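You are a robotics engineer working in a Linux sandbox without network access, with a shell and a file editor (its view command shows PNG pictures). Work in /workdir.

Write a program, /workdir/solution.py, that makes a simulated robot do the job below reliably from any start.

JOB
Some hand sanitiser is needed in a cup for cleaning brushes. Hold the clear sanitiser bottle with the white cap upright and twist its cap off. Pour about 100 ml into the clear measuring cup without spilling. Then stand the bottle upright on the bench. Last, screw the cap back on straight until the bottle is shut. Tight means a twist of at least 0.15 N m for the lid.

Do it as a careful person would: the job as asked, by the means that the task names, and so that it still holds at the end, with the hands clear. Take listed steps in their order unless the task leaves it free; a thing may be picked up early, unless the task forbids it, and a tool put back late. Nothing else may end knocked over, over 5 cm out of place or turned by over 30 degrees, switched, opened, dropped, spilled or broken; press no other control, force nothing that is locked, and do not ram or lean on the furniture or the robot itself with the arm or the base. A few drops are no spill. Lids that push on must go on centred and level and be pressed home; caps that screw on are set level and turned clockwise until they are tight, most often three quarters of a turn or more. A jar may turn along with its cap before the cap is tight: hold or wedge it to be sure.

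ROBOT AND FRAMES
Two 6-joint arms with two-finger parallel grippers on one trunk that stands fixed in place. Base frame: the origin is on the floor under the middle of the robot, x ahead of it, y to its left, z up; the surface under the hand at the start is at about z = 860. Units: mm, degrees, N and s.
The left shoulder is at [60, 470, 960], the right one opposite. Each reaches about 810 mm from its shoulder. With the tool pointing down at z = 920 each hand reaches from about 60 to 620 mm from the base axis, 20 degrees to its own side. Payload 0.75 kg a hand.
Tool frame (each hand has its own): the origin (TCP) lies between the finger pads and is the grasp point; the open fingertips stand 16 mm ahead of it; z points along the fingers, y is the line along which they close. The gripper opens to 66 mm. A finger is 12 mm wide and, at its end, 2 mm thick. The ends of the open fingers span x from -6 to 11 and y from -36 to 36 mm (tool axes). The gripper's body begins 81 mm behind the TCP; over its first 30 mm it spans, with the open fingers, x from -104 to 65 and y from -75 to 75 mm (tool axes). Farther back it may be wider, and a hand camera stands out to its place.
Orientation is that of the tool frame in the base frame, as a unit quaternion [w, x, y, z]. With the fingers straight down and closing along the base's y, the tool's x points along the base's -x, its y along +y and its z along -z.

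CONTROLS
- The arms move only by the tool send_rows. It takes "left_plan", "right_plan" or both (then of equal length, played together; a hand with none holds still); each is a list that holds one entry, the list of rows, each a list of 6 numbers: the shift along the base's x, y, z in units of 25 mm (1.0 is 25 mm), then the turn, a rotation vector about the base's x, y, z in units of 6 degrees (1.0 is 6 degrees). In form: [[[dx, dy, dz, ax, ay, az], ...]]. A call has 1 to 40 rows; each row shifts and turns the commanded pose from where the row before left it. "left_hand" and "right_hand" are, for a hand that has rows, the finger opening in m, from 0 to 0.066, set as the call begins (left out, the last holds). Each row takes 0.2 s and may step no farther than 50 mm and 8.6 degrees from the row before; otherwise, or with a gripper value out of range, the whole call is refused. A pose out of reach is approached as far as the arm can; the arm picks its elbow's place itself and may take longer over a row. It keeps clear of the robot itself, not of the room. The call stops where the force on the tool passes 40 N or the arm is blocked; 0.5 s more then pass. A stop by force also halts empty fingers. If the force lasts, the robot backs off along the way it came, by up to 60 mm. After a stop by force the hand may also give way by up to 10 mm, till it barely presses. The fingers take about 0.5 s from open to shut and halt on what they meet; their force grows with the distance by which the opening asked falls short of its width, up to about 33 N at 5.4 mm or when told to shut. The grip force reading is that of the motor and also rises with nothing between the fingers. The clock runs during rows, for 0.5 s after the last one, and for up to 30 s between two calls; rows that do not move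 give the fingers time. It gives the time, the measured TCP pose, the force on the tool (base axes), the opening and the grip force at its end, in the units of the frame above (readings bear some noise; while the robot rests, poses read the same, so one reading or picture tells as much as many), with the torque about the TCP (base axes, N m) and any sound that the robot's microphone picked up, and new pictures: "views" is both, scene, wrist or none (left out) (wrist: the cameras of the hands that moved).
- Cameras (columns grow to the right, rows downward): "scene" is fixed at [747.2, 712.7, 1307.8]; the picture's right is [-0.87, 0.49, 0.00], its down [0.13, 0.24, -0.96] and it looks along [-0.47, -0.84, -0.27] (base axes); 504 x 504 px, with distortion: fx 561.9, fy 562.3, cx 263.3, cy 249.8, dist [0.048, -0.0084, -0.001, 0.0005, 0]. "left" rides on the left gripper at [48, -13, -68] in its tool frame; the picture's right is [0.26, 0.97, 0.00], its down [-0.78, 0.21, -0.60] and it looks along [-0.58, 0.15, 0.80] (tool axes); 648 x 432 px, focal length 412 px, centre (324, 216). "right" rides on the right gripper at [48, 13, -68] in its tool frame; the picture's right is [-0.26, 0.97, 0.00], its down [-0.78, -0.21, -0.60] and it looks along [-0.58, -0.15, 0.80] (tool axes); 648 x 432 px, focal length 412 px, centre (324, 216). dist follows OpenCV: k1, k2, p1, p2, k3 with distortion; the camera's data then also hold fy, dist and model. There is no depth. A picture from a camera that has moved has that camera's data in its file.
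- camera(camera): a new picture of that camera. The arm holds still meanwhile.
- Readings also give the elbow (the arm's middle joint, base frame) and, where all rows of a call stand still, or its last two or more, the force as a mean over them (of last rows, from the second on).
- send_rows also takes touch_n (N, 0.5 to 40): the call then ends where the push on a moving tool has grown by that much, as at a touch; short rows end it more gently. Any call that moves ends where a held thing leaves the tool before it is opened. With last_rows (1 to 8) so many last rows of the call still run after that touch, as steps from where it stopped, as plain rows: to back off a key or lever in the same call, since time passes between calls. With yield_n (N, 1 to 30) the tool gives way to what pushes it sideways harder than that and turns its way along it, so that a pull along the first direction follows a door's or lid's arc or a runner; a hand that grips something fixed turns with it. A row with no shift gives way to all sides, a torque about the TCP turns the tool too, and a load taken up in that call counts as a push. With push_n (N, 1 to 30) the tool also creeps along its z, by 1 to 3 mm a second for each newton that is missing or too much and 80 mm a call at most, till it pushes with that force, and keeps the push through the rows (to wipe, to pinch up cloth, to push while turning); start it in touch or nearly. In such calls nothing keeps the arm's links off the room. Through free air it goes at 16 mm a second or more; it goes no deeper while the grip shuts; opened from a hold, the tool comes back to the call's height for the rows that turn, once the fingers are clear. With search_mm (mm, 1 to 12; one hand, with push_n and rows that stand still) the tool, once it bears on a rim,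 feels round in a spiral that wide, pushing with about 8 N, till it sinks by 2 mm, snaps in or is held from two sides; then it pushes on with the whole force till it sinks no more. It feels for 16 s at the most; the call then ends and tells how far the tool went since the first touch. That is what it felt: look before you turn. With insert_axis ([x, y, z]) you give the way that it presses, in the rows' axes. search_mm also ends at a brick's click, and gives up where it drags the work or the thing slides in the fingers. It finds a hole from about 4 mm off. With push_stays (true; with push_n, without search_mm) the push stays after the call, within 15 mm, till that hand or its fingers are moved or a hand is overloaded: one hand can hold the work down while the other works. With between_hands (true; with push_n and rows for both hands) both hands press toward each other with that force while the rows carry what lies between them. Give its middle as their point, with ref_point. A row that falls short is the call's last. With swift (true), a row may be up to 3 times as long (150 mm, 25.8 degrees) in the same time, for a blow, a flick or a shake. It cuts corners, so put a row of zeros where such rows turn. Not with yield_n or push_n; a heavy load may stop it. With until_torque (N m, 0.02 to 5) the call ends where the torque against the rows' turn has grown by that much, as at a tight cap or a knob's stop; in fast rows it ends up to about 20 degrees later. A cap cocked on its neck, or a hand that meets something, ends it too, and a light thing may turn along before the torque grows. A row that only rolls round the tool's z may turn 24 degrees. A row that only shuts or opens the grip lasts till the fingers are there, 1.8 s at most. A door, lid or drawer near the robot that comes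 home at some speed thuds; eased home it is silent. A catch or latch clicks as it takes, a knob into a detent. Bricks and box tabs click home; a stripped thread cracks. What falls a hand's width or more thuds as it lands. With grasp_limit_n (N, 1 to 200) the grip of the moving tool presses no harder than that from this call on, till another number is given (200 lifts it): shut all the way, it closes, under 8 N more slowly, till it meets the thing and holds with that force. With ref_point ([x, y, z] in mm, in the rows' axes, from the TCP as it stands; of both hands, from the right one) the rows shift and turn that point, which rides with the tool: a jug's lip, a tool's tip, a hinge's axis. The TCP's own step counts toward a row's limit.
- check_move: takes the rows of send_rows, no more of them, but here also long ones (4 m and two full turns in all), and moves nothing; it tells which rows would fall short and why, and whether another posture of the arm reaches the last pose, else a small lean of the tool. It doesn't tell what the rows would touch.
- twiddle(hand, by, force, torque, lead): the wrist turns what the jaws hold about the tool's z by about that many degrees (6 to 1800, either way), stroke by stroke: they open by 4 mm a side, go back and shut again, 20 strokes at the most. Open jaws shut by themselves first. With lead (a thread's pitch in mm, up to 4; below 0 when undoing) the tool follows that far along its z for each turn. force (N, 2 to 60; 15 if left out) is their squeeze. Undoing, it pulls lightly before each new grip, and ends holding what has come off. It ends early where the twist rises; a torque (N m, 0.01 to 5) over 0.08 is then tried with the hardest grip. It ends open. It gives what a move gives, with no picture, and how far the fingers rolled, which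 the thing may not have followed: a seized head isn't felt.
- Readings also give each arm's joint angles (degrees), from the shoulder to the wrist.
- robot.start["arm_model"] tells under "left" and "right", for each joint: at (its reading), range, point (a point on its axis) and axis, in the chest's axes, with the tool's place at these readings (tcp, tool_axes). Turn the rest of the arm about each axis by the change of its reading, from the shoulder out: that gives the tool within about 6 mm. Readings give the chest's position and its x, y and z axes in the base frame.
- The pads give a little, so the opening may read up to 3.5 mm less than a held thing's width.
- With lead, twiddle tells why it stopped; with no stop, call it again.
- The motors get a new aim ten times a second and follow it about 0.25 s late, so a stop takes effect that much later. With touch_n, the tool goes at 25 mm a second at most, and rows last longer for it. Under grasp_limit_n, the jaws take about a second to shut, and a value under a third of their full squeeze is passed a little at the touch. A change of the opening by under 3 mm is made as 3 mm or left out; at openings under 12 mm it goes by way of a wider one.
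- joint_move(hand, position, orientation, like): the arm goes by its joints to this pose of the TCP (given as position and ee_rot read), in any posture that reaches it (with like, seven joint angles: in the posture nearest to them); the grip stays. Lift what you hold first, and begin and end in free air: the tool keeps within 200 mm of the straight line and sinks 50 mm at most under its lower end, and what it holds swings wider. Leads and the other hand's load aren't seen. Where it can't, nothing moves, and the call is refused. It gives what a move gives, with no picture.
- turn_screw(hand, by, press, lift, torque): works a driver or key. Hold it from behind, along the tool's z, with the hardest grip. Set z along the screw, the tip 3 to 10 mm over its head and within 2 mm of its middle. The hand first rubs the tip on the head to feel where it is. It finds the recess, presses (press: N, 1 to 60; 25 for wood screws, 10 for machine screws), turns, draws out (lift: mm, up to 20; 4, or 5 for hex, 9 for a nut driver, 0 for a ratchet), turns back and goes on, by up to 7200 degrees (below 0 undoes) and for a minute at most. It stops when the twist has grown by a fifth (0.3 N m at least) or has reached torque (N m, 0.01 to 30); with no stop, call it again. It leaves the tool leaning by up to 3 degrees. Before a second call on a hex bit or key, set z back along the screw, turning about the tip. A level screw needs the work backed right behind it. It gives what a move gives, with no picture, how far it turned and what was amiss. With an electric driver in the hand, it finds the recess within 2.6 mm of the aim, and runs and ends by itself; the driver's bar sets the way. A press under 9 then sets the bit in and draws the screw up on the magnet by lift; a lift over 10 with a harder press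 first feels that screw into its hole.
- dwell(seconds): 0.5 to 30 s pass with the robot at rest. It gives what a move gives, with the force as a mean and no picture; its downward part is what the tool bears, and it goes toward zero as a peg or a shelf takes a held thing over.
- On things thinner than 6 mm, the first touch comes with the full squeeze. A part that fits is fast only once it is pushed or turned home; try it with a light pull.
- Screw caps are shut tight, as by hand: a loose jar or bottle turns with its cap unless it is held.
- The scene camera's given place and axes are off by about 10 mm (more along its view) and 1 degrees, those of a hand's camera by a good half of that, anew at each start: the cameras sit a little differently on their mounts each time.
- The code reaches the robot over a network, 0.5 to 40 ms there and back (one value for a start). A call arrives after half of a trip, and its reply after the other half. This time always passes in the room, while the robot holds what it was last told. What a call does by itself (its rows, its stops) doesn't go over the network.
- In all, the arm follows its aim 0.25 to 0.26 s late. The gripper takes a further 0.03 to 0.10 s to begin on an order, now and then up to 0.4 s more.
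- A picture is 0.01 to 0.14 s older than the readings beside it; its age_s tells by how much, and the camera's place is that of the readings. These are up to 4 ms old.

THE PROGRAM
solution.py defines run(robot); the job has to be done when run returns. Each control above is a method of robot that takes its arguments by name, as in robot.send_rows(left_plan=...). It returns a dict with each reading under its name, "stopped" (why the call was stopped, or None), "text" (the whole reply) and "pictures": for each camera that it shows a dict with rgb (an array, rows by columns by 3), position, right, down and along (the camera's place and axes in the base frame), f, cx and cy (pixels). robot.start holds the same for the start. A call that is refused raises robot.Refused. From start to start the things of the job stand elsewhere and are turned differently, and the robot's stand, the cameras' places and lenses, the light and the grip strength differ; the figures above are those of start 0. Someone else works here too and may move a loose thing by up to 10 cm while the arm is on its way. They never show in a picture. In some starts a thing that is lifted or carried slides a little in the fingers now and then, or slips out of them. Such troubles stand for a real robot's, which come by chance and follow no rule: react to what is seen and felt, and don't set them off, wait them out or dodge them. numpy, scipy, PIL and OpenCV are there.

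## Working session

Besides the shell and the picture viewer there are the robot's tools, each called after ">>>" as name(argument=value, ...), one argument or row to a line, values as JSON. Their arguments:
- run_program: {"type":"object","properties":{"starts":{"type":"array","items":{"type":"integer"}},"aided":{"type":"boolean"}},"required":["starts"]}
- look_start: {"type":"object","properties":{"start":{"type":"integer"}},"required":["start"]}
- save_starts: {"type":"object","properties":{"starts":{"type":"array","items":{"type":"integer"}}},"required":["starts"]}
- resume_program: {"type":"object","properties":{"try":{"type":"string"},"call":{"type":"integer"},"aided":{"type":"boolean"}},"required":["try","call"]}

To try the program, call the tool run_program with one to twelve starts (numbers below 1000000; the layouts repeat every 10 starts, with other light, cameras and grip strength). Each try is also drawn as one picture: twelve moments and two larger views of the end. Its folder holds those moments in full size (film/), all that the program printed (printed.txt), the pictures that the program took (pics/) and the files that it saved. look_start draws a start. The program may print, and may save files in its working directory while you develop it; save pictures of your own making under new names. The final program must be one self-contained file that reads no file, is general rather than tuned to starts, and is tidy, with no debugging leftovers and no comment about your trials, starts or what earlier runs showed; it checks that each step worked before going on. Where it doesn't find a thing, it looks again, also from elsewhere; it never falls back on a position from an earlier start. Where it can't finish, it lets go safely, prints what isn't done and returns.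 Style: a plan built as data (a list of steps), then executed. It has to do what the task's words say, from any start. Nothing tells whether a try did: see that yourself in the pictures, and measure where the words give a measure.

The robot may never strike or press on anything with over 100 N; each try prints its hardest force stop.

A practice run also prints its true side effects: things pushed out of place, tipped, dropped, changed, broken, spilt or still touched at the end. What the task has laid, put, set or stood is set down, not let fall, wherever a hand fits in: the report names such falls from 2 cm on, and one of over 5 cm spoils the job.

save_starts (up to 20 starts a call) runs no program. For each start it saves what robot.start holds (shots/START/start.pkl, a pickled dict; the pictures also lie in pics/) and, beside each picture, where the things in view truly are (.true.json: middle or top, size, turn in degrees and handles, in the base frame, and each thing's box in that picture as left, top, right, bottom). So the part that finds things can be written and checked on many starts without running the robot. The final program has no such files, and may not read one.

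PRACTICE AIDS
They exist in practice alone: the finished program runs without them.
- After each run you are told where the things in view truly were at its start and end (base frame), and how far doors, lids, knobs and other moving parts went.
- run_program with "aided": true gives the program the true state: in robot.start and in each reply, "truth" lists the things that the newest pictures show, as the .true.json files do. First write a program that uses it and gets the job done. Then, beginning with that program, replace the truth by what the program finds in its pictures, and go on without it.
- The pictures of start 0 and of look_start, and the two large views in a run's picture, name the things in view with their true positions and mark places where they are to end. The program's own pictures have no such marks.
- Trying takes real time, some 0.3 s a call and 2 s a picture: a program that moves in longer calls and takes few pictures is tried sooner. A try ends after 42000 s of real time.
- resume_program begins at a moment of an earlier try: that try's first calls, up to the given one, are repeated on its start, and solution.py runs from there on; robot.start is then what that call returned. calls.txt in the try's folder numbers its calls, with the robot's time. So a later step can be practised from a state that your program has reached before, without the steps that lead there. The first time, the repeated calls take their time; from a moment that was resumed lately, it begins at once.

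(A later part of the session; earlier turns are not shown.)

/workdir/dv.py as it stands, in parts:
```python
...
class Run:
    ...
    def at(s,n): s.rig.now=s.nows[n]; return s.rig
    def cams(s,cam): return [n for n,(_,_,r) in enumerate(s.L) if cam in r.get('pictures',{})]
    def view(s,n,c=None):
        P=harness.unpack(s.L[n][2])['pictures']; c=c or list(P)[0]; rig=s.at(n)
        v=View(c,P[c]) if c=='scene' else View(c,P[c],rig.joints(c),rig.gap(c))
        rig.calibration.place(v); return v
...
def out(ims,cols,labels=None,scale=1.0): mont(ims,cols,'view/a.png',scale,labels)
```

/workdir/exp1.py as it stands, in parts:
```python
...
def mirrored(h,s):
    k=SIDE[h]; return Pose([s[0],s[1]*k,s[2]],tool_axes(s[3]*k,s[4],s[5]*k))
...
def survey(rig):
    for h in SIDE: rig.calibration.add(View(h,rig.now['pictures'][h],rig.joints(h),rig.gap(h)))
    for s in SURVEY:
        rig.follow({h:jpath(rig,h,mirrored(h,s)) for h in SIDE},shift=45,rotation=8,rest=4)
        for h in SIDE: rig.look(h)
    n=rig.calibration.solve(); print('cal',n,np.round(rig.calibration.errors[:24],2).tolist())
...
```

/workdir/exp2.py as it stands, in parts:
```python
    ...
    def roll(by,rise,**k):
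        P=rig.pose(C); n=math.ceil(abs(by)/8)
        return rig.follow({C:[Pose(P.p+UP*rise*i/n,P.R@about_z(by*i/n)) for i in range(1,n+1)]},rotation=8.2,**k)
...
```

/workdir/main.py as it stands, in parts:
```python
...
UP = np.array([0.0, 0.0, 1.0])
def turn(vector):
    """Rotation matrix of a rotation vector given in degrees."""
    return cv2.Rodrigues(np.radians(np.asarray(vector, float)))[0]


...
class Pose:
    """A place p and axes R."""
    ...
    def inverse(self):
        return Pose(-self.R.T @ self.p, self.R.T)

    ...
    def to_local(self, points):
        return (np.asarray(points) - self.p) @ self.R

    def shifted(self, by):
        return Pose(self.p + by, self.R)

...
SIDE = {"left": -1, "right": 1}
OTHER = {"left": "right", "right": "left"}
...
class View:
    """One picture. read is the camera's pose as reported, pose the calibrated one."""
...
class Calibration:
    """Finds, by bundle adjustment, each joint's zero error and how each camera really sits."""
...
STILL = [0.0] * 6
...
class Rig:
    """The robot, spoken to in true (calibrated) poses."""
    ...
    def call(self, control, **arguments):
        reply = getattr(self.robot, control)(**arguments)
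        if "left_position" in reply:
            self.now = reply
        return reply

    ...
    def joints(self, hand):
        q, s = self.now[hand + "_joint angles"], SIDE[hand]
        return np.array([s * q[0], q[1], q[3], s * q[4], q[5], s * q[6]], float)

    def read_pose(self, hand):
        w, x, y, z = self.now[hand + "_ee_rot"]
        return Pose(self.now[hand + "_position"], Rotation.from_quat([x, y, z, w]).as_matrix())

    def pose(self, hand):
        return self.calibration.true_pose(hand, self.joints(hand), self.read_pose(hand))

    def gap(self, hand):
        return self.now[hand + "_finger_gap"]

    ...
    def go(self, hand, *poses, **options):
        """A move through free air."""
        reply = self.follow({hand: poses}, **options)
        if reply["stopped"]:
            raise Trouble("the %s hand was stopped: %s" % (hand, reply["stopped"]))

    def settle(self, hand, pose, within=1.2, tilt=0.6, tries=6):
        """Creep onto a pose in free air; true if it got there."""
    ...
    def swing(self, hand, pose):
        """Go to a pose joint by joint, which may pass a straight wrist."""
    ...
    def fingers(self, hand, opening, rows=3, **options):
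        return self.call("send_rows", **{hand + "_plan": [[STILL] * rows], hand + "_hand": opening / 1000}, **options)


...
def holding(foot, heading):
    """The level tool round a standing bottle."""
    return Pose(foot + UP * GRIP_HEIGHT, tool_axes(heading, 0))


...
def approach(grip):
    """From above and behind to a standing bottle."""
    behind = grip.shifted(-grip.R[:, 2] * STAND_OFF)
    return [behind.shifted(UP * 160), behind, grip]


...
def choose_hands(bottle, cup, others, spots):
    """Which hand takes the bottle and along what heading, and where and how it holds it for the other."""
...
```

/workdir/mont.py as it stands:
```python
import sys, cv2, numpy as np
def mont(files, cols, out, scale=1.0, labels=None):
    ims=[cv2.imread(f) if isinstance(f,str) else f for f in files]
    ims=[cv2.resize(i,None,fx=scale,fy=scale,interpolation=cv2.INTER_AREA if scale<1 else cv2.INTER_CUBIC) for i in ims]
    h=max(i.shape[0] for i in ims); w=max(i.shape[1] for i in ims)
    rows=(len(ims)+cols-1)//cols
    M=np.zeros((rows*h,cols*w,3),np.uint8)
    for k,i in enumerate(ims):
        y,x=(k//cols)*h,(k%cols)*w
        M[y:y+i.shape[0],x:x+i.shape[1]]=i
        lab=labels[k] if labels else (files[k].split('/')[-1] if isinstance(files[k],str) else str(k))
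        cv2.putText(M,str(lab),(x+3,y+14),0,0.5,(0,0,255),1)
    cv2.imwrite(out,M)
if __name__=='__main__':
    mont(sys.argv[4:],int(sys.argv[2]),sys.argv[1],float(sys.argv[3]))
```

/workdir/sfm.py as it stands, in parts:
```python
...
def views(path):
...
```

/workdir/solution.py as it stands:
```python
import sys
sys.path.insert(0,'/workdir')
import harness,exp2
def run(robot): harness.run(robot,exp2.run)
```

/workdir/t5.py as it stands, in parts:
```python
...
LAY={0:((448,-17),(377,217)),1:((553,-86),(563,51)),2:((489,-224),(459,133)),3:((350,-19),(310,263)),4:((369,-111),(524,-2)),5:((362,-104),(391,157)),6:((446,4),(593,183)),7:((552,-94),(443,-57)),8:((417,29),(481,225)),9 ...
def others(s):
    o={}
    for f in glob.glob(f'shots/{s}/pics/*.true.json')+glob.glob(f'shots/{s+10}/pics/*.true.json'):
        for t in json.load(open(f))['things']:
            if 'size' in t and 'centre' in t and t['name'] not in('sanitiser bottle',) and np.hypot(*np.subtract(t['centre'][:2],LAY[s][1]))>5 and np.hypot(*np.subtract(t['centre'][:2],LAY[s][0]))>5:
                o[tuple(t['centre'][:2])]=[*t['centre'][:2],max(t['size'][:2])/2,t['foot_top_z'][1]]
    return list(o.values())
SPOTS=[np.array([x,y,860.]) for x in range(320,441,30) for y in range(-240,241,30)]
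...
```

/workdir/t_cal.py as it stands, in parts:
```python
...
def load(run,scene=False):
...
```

View /workdir/view/a.png

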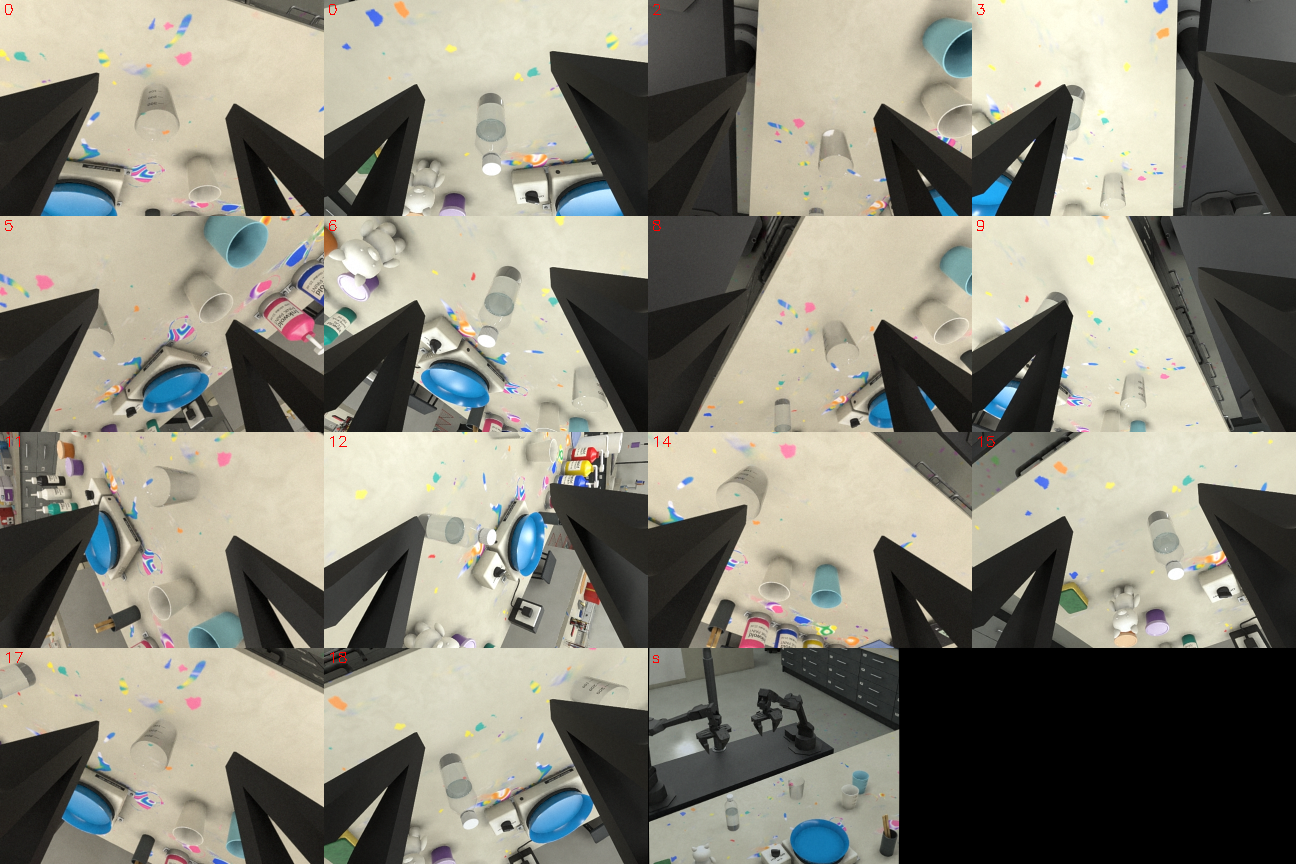

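```bash
cd /workdir && python - <<'E'
from dv import *
ims=[]
for run in('007_start2','007_start7'):
    R=Run(run)
    for h in SIDE:
        V=[R.view(n,h) for n in R.cams(h) if n<=18]
        M=np.max([v.rgb for v in V],0); M=(255*(M/255.)**0.55).astype(np.uint8)[:,:,::-1]
        if h=='left': M=M[:,::-1]
        ims.append(M[60:330,100:620].copy()); print(run,h,R.rig.calibration.errors[Calibration.SLOTS[h]].round(2))
out(ims,2,None,1.25)
E
```

```text
007_start2 left [-0.7  0.1  0.   1.6  0.3 -0.5 -0.3 -8.8 -4.9  0.5  0.3  0.2]
007_start2 right [-0.8 -0.1 -0.2  2.5  1.7 -3.1  0.8  0.7 -4.7 -0.3  0.1 -0.1]
007_start7 left [ -0.2  -0.1   0.3   0.7  -1.8   1.3  -6.7  -0.3 -10.2   0.7  -0.1   0.1]
007_start7 right [ 0.3  0.5 -0.4 -0.9 -1.1  3.  -3.8 -0.5 -0.3 -0.4  0.   0.2]
```

View /workdir/view/a.png

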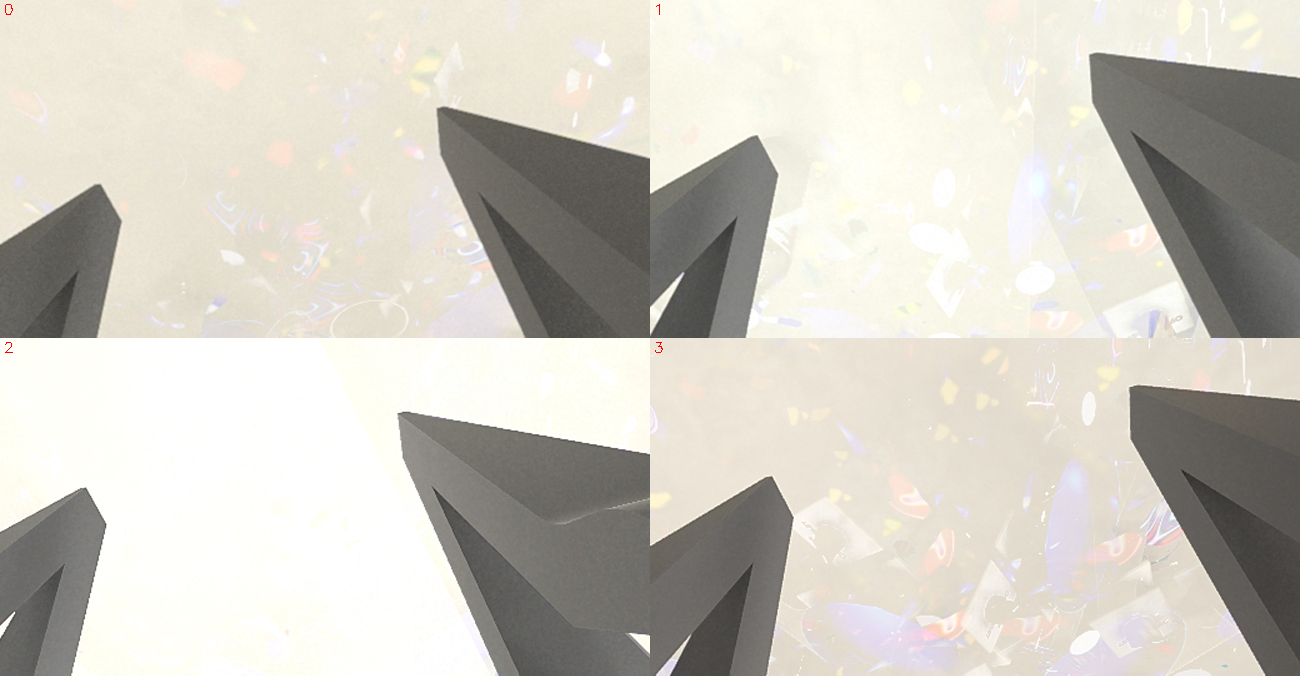

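```bash
cd /workdir && cat > exp3.py <<'E'
from main import *
from exp1 import survey,mirrored,jpath
from t5 import SPOTS,LAY
import t5,os
def run(robot):
    rig=Rig(robot); T=robot.truth; S=int(os.getcwd().split('start')[-1])
    CAM={h:rig.read_pose(h).inverse()*View(h,rig.now['pictures'][h],rig.joints(h),66).read for h in SIDE}
    def snap(tag,*cams):
        for c in cams: rig.call('camera',camera=c)
        print(robot.n,tag,rig.now['t'],*[(k[:3],v['centre'],v['tilt']) for k,v in T.items()],rig.pose(H).p,rig.gap(H))
    foot=lambda k:np.r_[T[k]['centre'][:2],860.]
    survey(rig)
    cwd=os.getcwd(); os.chdir('/workdir'); O=t5.others(S%10); os.chdir(cwd)
    B,K=foot('sanitiser bottle'),foot('mixing cup')
    H,g,W,hw=choose_hands(B,K,O,SPOTS); C=OTHER[H]; print(H,g,W,hw,B,K)
    rig.swing(C,mirrored(C,(280,-330,1190,35,90,0)))
    A=approach(holding(B,g)); rig.swing(H,A[0]); snap('hover','scene')
    if np.linalg.norm(foot('sanitiser bottle')-B)>3: print('MOVED'); return
    rig.go(H,A[1],rest=3); snap('pre',H,'scene')
    if np.linalg.norm(foot('sanitiser bottle')-B)>3: print('MOVED'); return
    rig.go(H,A[2].shifted(-A[2].R[:,2]*50),shift=12,rest=3); snap('pre2',H)
    rig.go(H,A[2],shift=10); rig.settle(H,A[2],within=2,tries=2); snap('at',H)
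    rig.fingers(H,0,5); snap('gripped',H,'scene')
    rig.go(H,rig.pose(H).shifted(UP*40),shift=12,rest=2); snap('lifted',H,'scene')
    rig.go(H,A[2].shifted(UP*15),shift=8); snap('low','scene')
    try:
        r=rig.call('send_rows',**{H+'_plan':[[STILL]*8]},push_n=3,insert_axis=[0,0,-1]); snap('pushed','scene'); print(r[H+'_wrist_force'])
    except robot.Refused: pass
    rig.fingers(H,66,4); snap('released',H,'scene'); print(rig.now[H+'_wrist_force'])
E
sed -i 's/exp2/exp3/g' solution.py
```

```text
(no output)
```

>>> run_program(
  starts=[10,11,12,13,14,15,16,17,18,19,4,5],
  aided=true,
)

```text
start 10: the program ran to its end; ended at 46 s after 42 calls; force stops 0; side effects: none; picture: runs/008_start10/film.png
truly, at the start (base frame, mm): sanitiser bottle middle [448.0, -17.0, 949.0], turned -29.0 degrees; mixing cup middle [377.0, 217.0, 908.0], turned 45.0 degrees; pouring bench top [650.0, 100.0, 860.0], turned -90.0 degrees; lid middle [448.0, -17.0, 1033.0], turned -29.0 degrees
truly, at the end (base frame, mm): sanitiser bottle middle [447.0, -18.0, 949.0], turned -29.0 degrees; mixing cup middle [377.0, 217.0, 908.0], turned 45.0 degrees; pouring bench top [650.0, 100.0, 860.0], turned -90.0 degrees; lid middle [447.0, -18.0, 1033.0], turned -29.0 degrees; drip tray middle [770.0, -100.0, 939.0], turned 90.0 degrees; pouring turntable plate middle [770.0, -100.0, 918.0], turned to -0.0 degrees (shut 0.0, open 360.0); turntable dial middle [710.0, -265.0, 921.0], turned to 0.0 degrees (shut 0.0, open 120.0); cat figure middle [596.0, -519.0, 934.0], turned -104.0 degrees
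truly, parts that move: turntable dial turns from 0 (shut) to 120 (open) degrees: 0 at the start, 0 to 0 on the way, 0 at the end; pouring turntable plate turns from 0 (shut) to 360 (open) degrees: -0 at the start, -0 to -0 on the way, -0 at the end

start 11: the program ran to its end; ended at 45 s after 41 calls; force stops 0; side effects: none; picture: runs/008_start11/film.png
truly, at the start (base frame, mm): sanitiser bottle middle [553.0, -86.0, 949.0], turned 78.0 degrees; mixing cup middle [563.0, 51.0, 908.0], turned 9.0 degrees; pouring bench top [700.0, 150.0, 860.0], turned -90.0 degrees; lid middle [553.0, -86.0, 1033.0], turned 78.0 degrees; sponge middle [580.0, -610.0, 876.0]
truly, at the end (base frame, mm): sanitiser bottle middle [552.0, -85.0, 949.0], turned 77.0 degrees; mixing cup middle [563.0, 51.0, 908.0], turned 9.0 degrees; pouring bench top [700.0, 150.0, 860.0], turned -90.0 degrees; lid middle [552.0, -85.0, 1033.0], turned 77.0 degrees; turntable dial middle [760.0, -215.0, 921.0], turned to 0.0 degrees (shut 0.0, open 120.0); drip tray middle [820.0, -50.0, 939.0], turned 90.0 degrees; pouring turntable plate middle [820.0, -50.0, 918.0], turned to -0.0 degrees (shut 0.0, open 360.0); pouring bench b one drawer middle [468.0, 150.0, 705.0], slid to 0.0 (shut 0.0, open 400.0); cat figure middle [646.0, -469.0, 934.0], turned -104.0 degrees; mixing cup middle [550.0, 540.0, 908.0], turned 90.0 degrees; mixing cup middle [610.0, 420.0, 908.0], turned 90.0 degrees
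truly, parts that move: turntable dial turns from 0 (shut) to 120 (open) degrees: 0 at the start, 0 to 0 on the way, 0 at the end; pouring turntable plate turns from 0 (shut) to 360 (open) degrees: -0 at the start, -0 to -0 on the way, -0 at the end; pouring bench b one drawer slides from 0 (shut) to 400 (open) mm: 0 at the start, 0 to 0 on the way, 0 at the end; pouring bench c one drawer slides from 0 (shut) to 400 (open) mm: 0 at the start, 0 to 0 on the way, 0 at the end

start 12: the program ran to its end; ended at 44 s after 41 calls; force stops 0; side effects: none; picture: runs/008_start12/film.png
truly, at the start (base frame, mm): sanitiser bottle middle [489.0, -224.0, 949.0], turned -110.0 degrees; mixing cup middle [459.0, 133.0, 908.0], turned -71.0 degrees; pouring bench top [700.0, 200.0, 860.0], turned -90.0 degrees; lid middle [489.0, -224.0, 1033.0], turned -110.0 degrees; mixing cup middle [590.0, 426.0, 908.0], turned 90.0 degrees
truly, at the end (base frame, mm): sanitiser bottle middle [489.0, -227.0, 949.0], turned -111.0 degrees; mixing cup middle [459.0, 133.0, 908.0], turned -71.0 degrees; pouring bench top [700.0, 200.0, 860.0], turned -90.0 degrees; lid middle [489.0, -227.0, 1033.0], turned -111.0 degrees; turntable dial middle [760.0, -165.0, 921.0], turned to 0.0 degrees (shut 0.0, open 120.0); drip tray middle [820.0, 0.0, 939.0], turned 90.0 degrees; pouring turntable plate middle [820.0, 0.0, 918.0], turned to -0.0 degrees (shut 0.0, open 360.0); mixing cup middle [590.0, 426.0, 908.0], turned 90.0 degrees
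truly, parts that move: turntable dial turns from 0 (shut) to 120 (open) degrees: 0 at the start, 0 to 0 on the way, 0 at the end; pouring bench c one drawer slides from 0 (shut) to 400 (open) mm: 0 at the start, 0 to 0 on the way, 0 at the end; pouring bench c two drawer slides from 0 (shut) to 400 (open) mm: 0 at the start, 0 to 0 on the way, 0 at the end; pouring turntable plate turns from 0 (shut) to 360 (open) degrees: -0 at the start, -0 to -0 on the way, -0 at the end

start 13: the program ran to its end; ended at 45 s after 41 calls; force stops 0; side effects: none; picture: runs/008_start13/film.png
truly, at the start (base frame, mm): sanitiser bottle middle [350.0, -19.0, 949.0], turned -78.0 degrees; mixing cup middle [310.0, 263.0, 908.0], turned 20.0 degrees; pouring bench top [700.0, 150.0, 860.0], turned -90.0 degrees; lid middle [350.0, -19.0, 1033.0], turned -78.0 degrees; mixing cup middle [518.0, 420.0, 908.0], turned 90.0 degrees; cat figure middle [646.0, -469.0, 934.0], turned -104.0 degrees; sponge middle [580.0, -610.0, 876.0]
truly, at the end (base frame, mm): sanitiser bottle middle [351.0, -19.0, 949.0], turned -79.0 degrees; mixing cup middle [310.0, 263.0, 908.0], turned 20.0 degrees; pouring bench top [700.0, 150.0, 860.0], turned -90.0 degrees; lid middle [351.0, -19.0, 1033.0], turned -79.0 degrees; pouring bench b one drawer middle [468.0, 150.0, 705.0], slid to 0.0 (shut 0.0, open 400.0); mixing cup middle [518.0, 420.0, 908.0], turned 90.0 degrees; mixing cup middle [458.0, 540.0, 908.0], turned 90.0 degrees
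truly, parts that move: pouring bench b one drawer slides from 0 (shut) to 400 (open) mm: 0 at the start, 0 to 0 on the way, 0 at the end

start 14: the program ran to its end; ended at 47 s after 43 calls; force stops 0; side effects: none; picture: runs/008_start14/film.png
truly, at the start (base frame, mm): sanitiser bottle middle [369.0, -111.0, 949.0], turned 83.0 degrees; mixing cup middle [524.0, -2.0, 908.0], turned -13.0 degrees; pouring bench top [650.0, 100.0, 860.0], turned -90.0 degrees; lid middle [369.0, -111.0, 1033.0], turned 83.0 degrees
truly, at the end (base frame, mm): sanitiser bottle middle [368.0, -112.0, 949.0], turned 82.0 degrees; mixing cup middle [524.0, -2.0, 908.0], turned -13.0 degrees; pouring bench top [650.0, 100.0, 860.0], turned -90.0 degrees; lid middle [368.0, -112.0, 1033.0], turned 82.0 degrees; turntable dial middle [710.0, -265.0, 921.0], turned to 0.0 degrees (shut 0.0, open 120.0); drip tray middle [770.0, -100.0, 939.0], turned 90.0 degrees; pouring turntable plate middle [770.0, -100.0, 918.0], turned to -0.0 degrees (shut 0.0, open 360.0)
truly, parts that move: turntable dial turns from 0 (shut) to 120 (open) degrees: 0 at the start, 0 to 0 on the way, 0 at the end; pouring turntable plate turns from 0 (shut) to 360 (open) degrees: -0 at the start, -0 to -0 on the way, -0 at the end

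start 15: the program ran to its end; ended at 46 s after 41 calls; force stops 0; side effects: none; picture: runs/008_start15/film.png
truly, at the start (base frame, mm): sanitiser bottle middle [362.0, -104.0, 949.0], turned 109.0 degrees; mixing cup middle [391.0, 157.0, 908.0], turned -154.0 degrees; pouring bench top [650.0, 100.0, 860.0], turned -90.0 degrees; lid middle [362.0, -104.0, 1033.0], turned 109.0 degrees; mixing cup middle [434.0, 370.0, 908.0], turned 90.0 degrees
truly, at the end (base frame, mm): sanitiser bottle middle [359.0, -105.0, 949.0], turned 106.0 degrees; mixing cup middle [391.0, 157.0, 908.0], turned -154.0 degrees; pouring bench top [650.0, 100.0, 860.0], turned -90.0 degrees; lid middle [359.0, -105.0, 1033.0], turned 106.0 degrees; turntable dial middle [710.0, -265.0, 921.0], turned to 0.0 degrees (shut 0.0, open 120.0); drip tray middle [770.0, -100.0, 939.0], turned 90.0 degrees; pouring turntable plate middle [770.0, -100.0, 918.0], turned to -0.0 degrees (shut 0.0, open 360.0)
truly, parts that move: turntable dial turns from 0 (shut) to 120 (open) degrees: 0 at the start, 0 to 0 on the way, 0 at the end; pouring turntable plate turns from 0 (shut) to 360 (open) degrees: -0 at the start, -0 to -0 on the way, -0 at the end

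start 16: the program ran to its end; ended at 46 s after 43 calls; force stops 0; side effects: none; picture: runs/008_start16/film.png
truly, at the start (base frame, mm): sanitiser bottle middle [446.0, 4.0, 949.0], turned -161.0 degrees; mixing cup middle [593.0, 183.0, 908.0], turned 158.0 degrees; lid middle [446.0, 4.0, 1033.0], turned -161.0 degrees; sponge middle [530.0, -560.0, 876.0]; cat figure middle [596.0, -419.0, 934.0], turned -104.0 degrees
truly, at the end (base frame, mm): sanitiser bottle middle [448.0, 3.0, 949.0], turned -160.0 degrees; mixing cup middle [593.0, 183.0, 908.0], turned 158.0 degrees; pouring bench top [650.0, 200.0, 860.0], turned -90.0 degrees; lid middle [448.0, 3.0, 1033.0], turned -160.0 degrees; turntable dial middle [710.0, -165.0, 921.0], turned to 0.0 degrees (shut 0.0, open 120.0); drip tray middle [770.0, 0.0, 939.0], turned 90.0 degrees; pouring turntable plate middle [770.0, 0.0, 918.0], turned to -0.0 degrees (shut 0.0, open 360.0); cat figure middle [596.0, -419.0, 934.0], turned -104.0 degrees
truly, parts that move: pouring bench b one drawer slides from 0 (shut) to 400 (open) mm: 0 at the start, 0 to 0 on the way, 0 at the end; pouring turntable plate turns from 0 (shut) to 360 (open) degrees: -0 at the start, -0 to -0 on the way, -0 at the end; turntable dial turns from 0 (shut) to 120 (open) degrees: 0 at the start, 0 to 0 on the way, 0 at the end

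start 17: the program ran to its end; ended at 45 s after 41 calls; force stops 0; side effects: none; picture: runs/008_start17/film.png
truly, at the start (base frame, mm): sanitiser bottle middle [552.0, -94.0, 949.0], turned -135.0 degrees; mixing cup middle [443.0, -57.0, 908.0], turned 36.0 degrees; pouring bench top [700.0, 150.0, 860.0], turned -90.0 degrees; lid middle [552.0, -94.0, 1033.0], turned -135.0 degrees
truly, at the end (base frame, mm): sanitiser bottle middle [550.0, -95.0, 949.0], turned -134.0 degrees; mixing cup middle [443.0, -57.0, 908.0], turned 36.0 degrees; pouring bench top [700.0, 150.0, 860.0], turned -90.0 degrees; lid middle [550.0, -95.0, 1033.0], turned -134.0 degrees; turntable dial middle [760.0, -215.0, 921.0], turned to 0.0 degrees (shut 0.0, open 120.0); drip tray middle [820.0, -50.0, 939.0], turned 90.0 degrees; pouring turntable plate middle [820.0, -50.0, 918.0], turned to -0.0 degrees (shut 0.0, open 360.0); pouring bench b one drawer middle [468.0, 150.0, 705.0], slid to 0.0 (shut 0.0, open 400.0); mixing cup middle [650.0, 262.0, 908.0], turned 90.0 degrees; cat figure middle [646.0, -469.0, 934.0], turned -104.0 degrees; mixing cup middle [590.0, 382.0, 908.0], turned 90.0 degrees
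truly, parts that move: turntable dial turns from 0 (shut) to 120 (open) degrees: 0 at the start, 0 to 0 on the way, 0 at the end; pouring turntable plate turns from 0 (shut) to 360 (open) degrees: -0 at the start, -0 to -0 on the way, -0 at the end; pouring bench c one drawer slides from 0 (shut) to 400 (open) mm: 0 at the start, 0 to 0 on the way, 0 at the end; pouring bench b one drawer slides from 0 (shut) to 400 (open) mm: 0 at the start, 0 to 0 on the way, 0 at the end

start 18: the program ran to its end; ended at 45 s after 41 calls; force stops 0; side effects: none; picture: runs/008_start18/film.png
truly, at the start (base frame, mm): sanitiser bottle middle [417.0, 29.0, 949.0], turned 51.0 degrees; mixing cup middle [481.0, 225.0, 908.0], turned 2.0 degrees; pouring bench top [700.0, 150.0, 860.0], turned -90.0 degrees; lid middle [417.0, 29.0, 1033.0], turned 51.0 degrees; cat figure middle [646.0, -469.0, 934.0], turned -104.0 degrees; sponge middle [580.0, -610.0, 876.0]
truly, at the end (base frame, mm): sanitiser bottle middle [414.0, 27.0, 949.0], turned 51.0 degrees; mixing cup middle [481.0, 225.0, 908.0], turned 2.0 degrees; pouring bench top [700.0, 150.0, 860.0], turned -90.0 degrees; lid middle [414.0, 27.0, 1033.0], turned 51.0 degrees; pouring bench b one drawer middle [468.0, 150.0, 705.0], slid to 0.0 (shut 0.0, open 400.0); drip tray middle [820.0, -50.0, 939.0], turned 90.0 degrees; pouring turntable plate middle [820.0, -50.0, 918.0], turned to -0.0 degrees (shut 0.0, open 360.0); turntable dial middle [760.0, -215.0, 921.0], turned to 0.0 degrees (shut 0.0, open 120.0); pouring bench b two drawer middle [468.0, 150.0, 533.0], slid to 0.0 (shut 0.0, open 400.0)
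truly, parts that move: pouring bench b one drawer slides from 0 (shut) to 400 (open) mm: 0 at the start, 0 to 0 on the way, 0 at the end; pouring bench b two drawer slides from 0 (shut) to 400 (open) mm: 0 at the start, 0 to 0 on the way, 0 at the end; pouring turntable plate turns from 0 (shut) to 360 (open) degrees: -0 at the start, -0 to -0 on the way, -0 at the end; turntable dial turns from 0 (shut) to 120 (open) degrees: 0 at the start, 0 to 0 on the way, 0 at the end

start 19: the program ran to its end; ended at 45 s after 41 calls; force stops 0; side effects: none; picture: runs/008_start19/film.png
truly, at the start (base frame, mm): sanitiser bottle middle [388.0, -99.0, 949.0], turned -83.0 degrees; mixing cup middle [430.0, 154.0, 908.0], turned 111.0 degrees; pouring bench top [650.0, 100.0, 860.0], turned -90.0 degrees; lid middle [388.0, -99.0, 1033.0], turned -83.0 degrees; mixing cup middle [490.0, 370.0, 908.0], turned 90.0 degrees
truly, at the end (base frame, mm): sanitiser bottle middle [388.0, -109.0, 949.0], turned -104.0 degrees; mixing cup middle [430.0, 154.0, 908.0], turned 111.0 degrees; pouring bench top [650.0, 100.0, 860.0], turned -90.0 degrees; lid middle [388.0, -109.0, 1033.0], turned -104.0 degrees; turntable dial middle [710.0, -265.0, 921.0], turned to 0.0 degrees (shut 0.0, open 120.0); drip tray middle [770.0, -100.0, 939.0], turned 90.0 degrees; pouring turntable plate middle [770.0, -100.0, 918.0], turned to -0.0 degrees (shut 0.0, open 360.0)
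truly, parts that move: turntable dial turns from 0 (shut) to 120 (open) degrees: 0 at the start, 0 to 0 on the way, 0 at the end; pouring turntable plate turns from 0 (shut) to 360 (open) degrees: -0 at the start, -0 to -0 on the way, -0 at the end

start 4: the program ran to its end; ended at 44 s after 41 calls; force stops 0; side effects: none; picture: runs/008_start4/film.png
truly, at the start (base frame, mm): sanitiser bottle middle [369.0, -111.0, 949.0], turned 83.0 degrees; mixing cup middle [524.0, -2.0, 908.0], turned -13.0 degrees; pouring bench top [650.0, 100.0, 860.0], turned -90.0 degrees; lid middle [369.0, -111.0, 1033.0], turned 83.0 degrees; mixing cup middle [540.0, 398.0, 908.0], turned 90.0 degrees; mixing cup middle [600.0, 278.0, 908.0], turned 90.0 degrees
truly, at the end (base frame, mm): sanitiser bottle middle [368.0, -111.0, 949.0], turned 82.0 degrees; mixing cup middle [524.0, -2.0, 908.0], turned -13.0 degrees; pouring bench top [650.0, 100.0, 860.0], turned -90.0 degrees; lid middle [368.0, -111.0, 1033.0], turned 82.0 degrees; turntable dial middle [710.0, -265.0, 921.0], turned to 0.0 degrees (shut 0.0, open 120.0); drip tray middle [770.0, -100.0, 939.0], turned 90.0 degrees; pouring turntable plate middle [770.0, -100.0, 918.0], turned to -0.0 degrees (shut 0.0, open 360.0); cat figure middle [596.0, -519.0, 934.0], turned -104.0 degrees
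truly, parts that move: turntable dial turns from 0 (shut) to 120 (open) degrees: 0 at the start, 0 to 0 on the way, 0 at the end; pouring turntable plate turns from 0 (shut) to 360 (open) degrees: -0 at the start, -0 to -0 on the way, -0 at the end

start 5: the program ran to its end; ended at 44 s after 41 calls; force stops 0; side effects: none; picture: runs/008_start5/film.png
truly, at the start (base frame, mm): sanitiser bottle middle [362.0, -104.0, 949.0], turned 109.0 degrees; mixing cup middle [391.0, 157.0, 908.0], turned -154.0 degrees; pouring bench top [650.0, 100.0, 860.0], turned -90.0 degrees; lid middle [362.0, -104.0, 1033.0], turned 109.0 degrees; mixing cup middle [434.0, 370.0, 908.0], turned 90.0 degrees
truly, at the end (base frame, mm): sanitiser bottle middle [361.0, -108.0, 949.0], turned 109.0 degrees; mixing cup middle [391.0, 157.0, 908.0], turned -154.0 degrees; pouring bench top [650.0, 100.0, 860.0], turned -90.0 degrees; lid middle [361.0, -108.0, 1033.0], turned 109.0 degrees; turntable dial middle [710.0, -265.0, 921.0], turned to 0.0 degrees (shut 0.0, open 120.0); drip tray middle [770.0, -100.0, 939.0], turned 90.0 degrees; pouring turntable plate middle [770.0, -100.0, 918.0], turned to -0.0 degrees (shut 0.0, open 360.0)
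truly, parts that move: turntable dial turns from 0 (shut) to 120 (open) degrees: 0 at the start, 0 to 0 on the way, 0 at the end; pouring turntable plate turns from 0 (shut) to 360 (open) degrees: -0 at the start, -0 to -0 on the way, -0 at the end
```

```bash
cd /workdir
for s in 10 19 5; do tail -n +2 runs/008_start$s/out.txt | sed "s/'//g; s/, /,/g; s/\.0//g; s/(mix[^)]*) //; s/(lid[^)]*) //" | cut -c1-220; done; grep -h -E "REFUSED|MOVED" runs/008_*/out.txt | sort | uniq -c | cut -c1-200; for d in runs/008_*; do echo $d $(grep -E " (gripped|lifted|low|pushed|released) " $d/out.txt | sed "s/'//g; s/, /,/g; s/\.0//g; s/(mix[^)]*) //; s/(lid[^)]*) //" | awk '{print $4,$NF}' | sed 's/(san,//' ); done
```

```text
left -27.455156787534996 [320. -90. 860.] -659523119190482 [448. -17. 860.] [377. 217. 860.]
21 hover 30.8 (san,[448,-17,949],0) [ 369.   24. 1118.] 66
24 pre 33.4 (san,[448,-17,949],0) [367.  24. 959.] 66
26 pre2 35.4 (san,[448,-17,949],0) [404.   5. 961.] 66
29 at 37.8 (san,[448,-17,949],0) [449. -17. 960.] 66
32 gripped 39.6 (san,[448,-17,949],0) [449. -17. 960.] 49.9
35 lifted 41.3 (san,[448,-18,976],1) [450. -18. 987.] 49.9
37 low 42.3 (san,[447,-17,976],1) [448. -17. 986.] 49.9
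39 pushed 44.5 (san,[446,-17,952],1) [448. -16. 963.] 49.9
[1.3,-3,2.7]
42 released 45.8 (san,[447,-18,949],0) [446. -17. 963.] 65.9
[-0.1,2.7,4.4]
real 300 s cpu 3 s calls 42
left -603870507873796 [320. -90. 860.] -659523119190482 [388. -99. 860.] [430. 154. 860.]
21 hover 30.5 (san,[388,-99,949],0) [ 343.  -22. 1117.] 66.1
24 pre 33.1 (san,[388,-99,949],0) [346. -20. 959.] 66.1
26 pre2 35.1 (san,[388,-99,949],0) [363. -56. 961.] 66.1
28 at 36.7 (san,[392,-105,949],0) [389. -98. 961.] 66.1
31 gripped 38.4 (san,[388,-107,949],2) [391. -98. 961.] 52.4
34 lifted 40.2 (san,[386,-106,977],2) [389. -97. 988.] 52.4
36 low 41.2 (san,[385,-108,974],2) [388. -99. 985.] 52.4
38 pushed 43.4 (san,[385,-108,952],2) [ 388. -100.  963.] 52.4
[0.2,-2.4,4.6]
41 released 45.4 (san,[388,-109,949],0) [ 388. -100.  963.] 66.1
[-0.7,0.4,-0.2]
real 323 s cpu 4 s calls 41
left -54.24968800429962 [320. -90. 860.] -659523119190482 [ 362. -104.  860.] [391. 157. 860.]
21 hover 29.9 (san,[362,-104,949],0) [ 310.  -31. 1118.] 65.9
24 pre 32.5 (san,[362,-104,949],0) [309. -31. 959.] 65.9
26 pre2 34.5 (san,[362,-104,949],0) [333. -63. 960.] 65.9
28 at 36 (san,[362,-104,949],0) [ 363. -103.  960.] 65.9
31 gripped 37.8 (san,[361,-105,949],1) [ 364. -103.  960.] 52.3
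34 lifted 39.6 (san,[360,-105,972],1) [ 363. -103.  983.] 52.3
36 low 40.6 (san,[360,-106,976],1) [ 362. -104.  986.] 52.3
38 pushed 42.7 (san,[360,-107,954],1) [ 362. -105.  965.] 52.3
[-2.1,5.4,3.8]
41 released 44.3 (san,[361,-108,949],0) [ 362. -105.  967.] 65.9
[-3.5,8.7,4.4]
real 287 s cpu 3 s calls 41
runs/008_start10 [448,-17,949],0) 49.9 [448,-18,976],1) 49.9 [447,-17,976],1) 49.9 [446,-17,952],1) 49.9 [447,-18,949],0) 65.9
runs/008_start11 [552,-85,949],1) 50.8 [550,-85,976],1) 50.8 [551,-85,975],1) 50.8 [551,-86,950],1) 50.8 [552,-85,949],0) 65.9
runs/008_start12 [490,-225,949],0) 49.5 [489,-225,984],1) 49.5 [489,-227,966],0) 49.5 [489,-227,949],0) 49.5 [489,-227,949],0) 66.1
runs/008_start13 [352,-20,949],1) 49.6 [352,-21,981],1) 49.6 [353,-21,970],2) 49.6 [353,-22,950],2) 49.6 [351,-19,949],0) 65.6
runs/008_start14 [365,-113,951],1) 50.4 [365,-113,980],2) 50.4 [366,-111,975],2) 50.4 [366,-111,952],2) 50.4 [368,-112,949],0) 66
runs/008_start15 [358,-106,949],1) 51.1 [358,-106,975],1) 51.1 [357,-104,975],1) 51.1 [357,-104,951],1) 51.1 [359,-105,949],0) 66
runs/008_start16 [448,7,950],1) 53 [449,6,985],1) 53 [448,6,973],2) 53 [448,6,950],2) 53 [448,3,949],0) 66
runs/008_start17 [549,-94,949],1) 50.5 [548,-94,977],0) 50.5 [547,-95,973],2) 50.5 [547,-96,950],2) 50.5 [550,-95,949],0) 66
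runs/008_start18 [418,29,949],1) 52.1 [419,31,978],1) 52.1 [415,28,970],1) 52.1 [415,27,949],0) 52.1 [414,27,949],0) 66
runs/008_start19 [388,-107,949],2) 52.4 [386,-106,977],2) 52.4 [385,-108,974],2) 52.4 [385,-108,952],2) 52.4 [388,-109,949],0) 66.1
runs/008_start4 [366,-113,949],1) 50.5 [365,-113,973],2) 50.5 [366,-112,976],2) 50.5 [366,-111,951],2) 50.5 [368,-111,949],0) 66
runs/008_start5 [361,-105,949],1) 52.3 [360,-105,972],1) 52.3 [360,-106,976],1) 52.3 [360,-107,954],1) 52.3 [361,-108,949],0) 65.9
```

```bash
cd /workdir
cat > fing.py <<'E'
from dv import *
import glob
def finger_corners(views):
    """Pixels of the two corners of each open fingertip, mirrored to the right hand's picture."""
    grey = np.max([v.rgb.min(2) for v in views], 0).astype(np.float32)
    if views[0].camera == "left":
        grey = grey[:, ::-1]
    dark, bright = np.percentile(grey, 8), np.percentile(grey, 65)
    mask = cv2.morphologyEx((grey < (dark + bright) / 2).astype(np.uint8), cv2.MORPH_OPEN, np.ones((2, 2)))
    mask = (grey < (dark + bright) / 2).astype(np.uint8)
    outlines = sorted(cv2.findContours(mask, cv2.RETR_EXTERNAL, cv2.CHAIN_APPROX_NONE)[0], key=cv2.contourArea)[-2:]
    corners = []
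    for outline, ahead, way in zip(sorted(outlines, key=lambda o: o[:, 0, 0].mean()), ((0.2, -1), (-0.7, -0.7)), (-1, 1)):
        outline = outline[:, 0].astype(np.float32)
        tip = np.argmax(outline @ ahead)
        outline = np.roll(outline, -tip, 0)[::way]
        lines = []
        for a, b in ((-80, -12), (5, 24), (50, 120)):
            dx, dy, x, y = cv2.fitLine(outline[a:b], cv2.DIST_HUBER, 0, 0.01, 0.01).ravel()
            normal = np.array([-dy, dx]) * np.sign(np.array([dx, dy]) @ (outline[b] - outline[a])) * way
            lines.append([*normal, -normal @ (x, y) - 0.45])
        for a, b in zip(lines, lines[1:]):
            point = np.cross(a, b)
            corners.append(point[:2] / point[2])
    return np.array(corners), grey
if __name__=='__main__':
    D=[]; ims=[]
    for run in sorted(os.path.basename(d) for d in glob.glob('runs/00[78]_*')):
        R=Run(run)
        for h in SIDE:
            V=[R.view(n,h) for n in R.cams(h) if n<=18]; c,g=finger_corners(V)
            M=R.at(0).read_pose(h).inverse()*V[0].read
            D.append((run,h,c,M.p,M.R,V[0].f,V[0].centre,R.rig.calibration.errors[Calibration.SLOTS[h]]))
            if len(ims)<12:
              for k in(0,2):
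                m=c[k:k+2].mean(0).astype(int); im=cv2.resize(cv2.cvtColor(g[m[1]-35:m[1]+35,m[0]-35:m[0]+35].astype(np.uint8),cv2.COLOR_GRAY2BGR),None,fx=3,fy=3,interpolation=cv2.INTER_NEAREST)
                for p in c[k:k+2]: cv2.circle(im,tuple(int(x) for x in (p-m+35.5)*3),2,(0,0,255),-1)
                ims.append(im)
    pickle.dump(D,open('fing.pkl','wb')); out(ims,6); print(np.array([d[5] for d in D]))
E
python fing.py
```

```text
[412. 412. 412. 412. 412. 412. 412. 412. 412. 412. 412. 412. 412. 412. 412. 412. 412. 412. 412. 412. 412. 412. 412. 412. 412. 412. 412. 412. 412. 412. 412. 412. 412. 412. 412. 412.]
```

View /workdir/view/a.png

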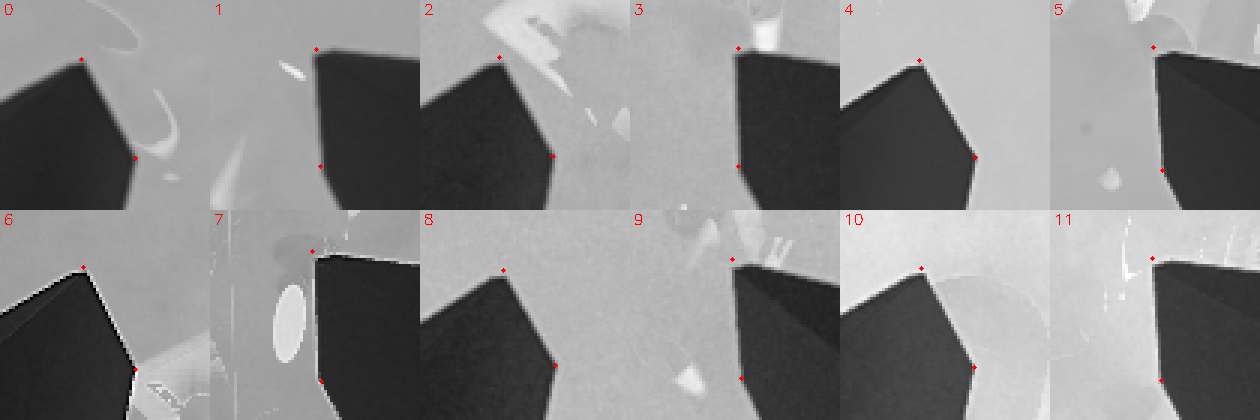

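```bash
cd /workdir && sed -i 's/((0.2, -1), (-0.7, -0.7))/((0.3, -1), (-0.85, -0.5))/; s/(5, 24), (50, 120)/(6, 26), (50, 120)/' fing.py && python fing.py >/dev/null && cat > t6.py <<'E'
from dv import *
np.set_printoptions(precision=2)
D=pickle.load(open('fing.pkl','rb')); n=len(D)
def cams(m):
    return [Pose(d[3],d[4])*Pose(k[:3],turn(k[3:])) for d,k in zip(D,m)]
def res(x,parts=False):
    C=x[:12].reshape(4,3); m=x[12:].reshape(n,6); r=[]
    for d,P in zip(D,cams(m)):
        s=SIDE[d[1]]; c=P.to_local(C*[1,s,1]); px=c[:,:2]/c[:,2:]*412*[s,1]+[323.5,215.5]; r.append(px-d[2])
    r=np.array(r)
    if parts: return r
    ba=np.array([d[7][6:] for d in D])
    return np.r_[r.ravel()/0.5,(m[:,:3]/4).ravel(),((m[:,3:]-ba[:,3:])/0.25).ravel(),(C[:,1]-[-33,-33,33,33])/0.3]
x=np.r_[6,-33,16,-6,-33,16,6,33,16,-6,33,16,np.zeros(6*n)]
print('nominal resid',res(x,True).mean(0).ravel())
s=optimize.least_squares(res,x,loss='soft_l1'); C=s.x[:12].reshape(4,3); m=s.x[12:].reshape(n,6)
print(C,'rms',res(s.x,True).std(0).ravel()); ba=np.array([d[7][6:] for d in D])
print('std',m.std(0),'mean',m.mean(0)); print('diff to BA mean',(m-ba).mean(0),'std',(m-ba).std(0))
for d,k in zip(D,m):
    if d[0].split('start')[1] in('2','3','7','19','16'): print(d[0],d[1][0],k[:3],d[7][6:9])
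E
python t6.py
```

```text
nominal resid [-0.18  7.04  2.41 11.43 -3.57  9.54 -1.82 14.6 ]
[[  7.04 -33.07  17.32]
 [ -3.02 -32.79  16.83]
 [  7.11  33.18  17.7 ]
 [ -2.62  32.7   16.65]] rms [0.17 0.27 0.21 0.3  0.75 0.59 0.6  1.22]
std [3.47 3.14 6.5  0.34 0.28 0.31] mean [-0.02  0.04  0.8   0.02 -0.02 -0.06]
diff to BA mean [-0.24  0.77  1.28 -0.   -0.01 -0.04] std [0.97 0.68 1.47 0.05 0.07 0.25]
007_start2 l [-2.82 -6.44 -3.65] [-0.3  -8.84 -4.88]
007_start2 r [ 1.9   2.23 -5.27] [ 0.76  0.7  -4.72]
007_start3 l [ 2.06  5.21 -4.77] [ 3.63  3.32 -5.1 ]
007_start3 r [-2.32  2.79 14.4 ] [-2.75  2.99 12.65]
007_start7 l [ -7.33   1.06 -10.17] [ -6.7   -0.35 -10.25]
007_start7 r [-3.71 -0.64  0.09] [-3.84 -0.49 -0.27]
008_start16 l [-1.25 -2.26 -4.04] [-0.85 -2.74 -4.69]
008_start16 r [-7.58  0.13  3.76] [-6.8  -0.47  1.75]
008_start19 l [-3.04  4.25 -3.4 ] [-1.76  3.52 -5.09]
008_start19 r [-1.79 -1.07 -2.8 ] [-1.86 -1.76 -2.98]
```

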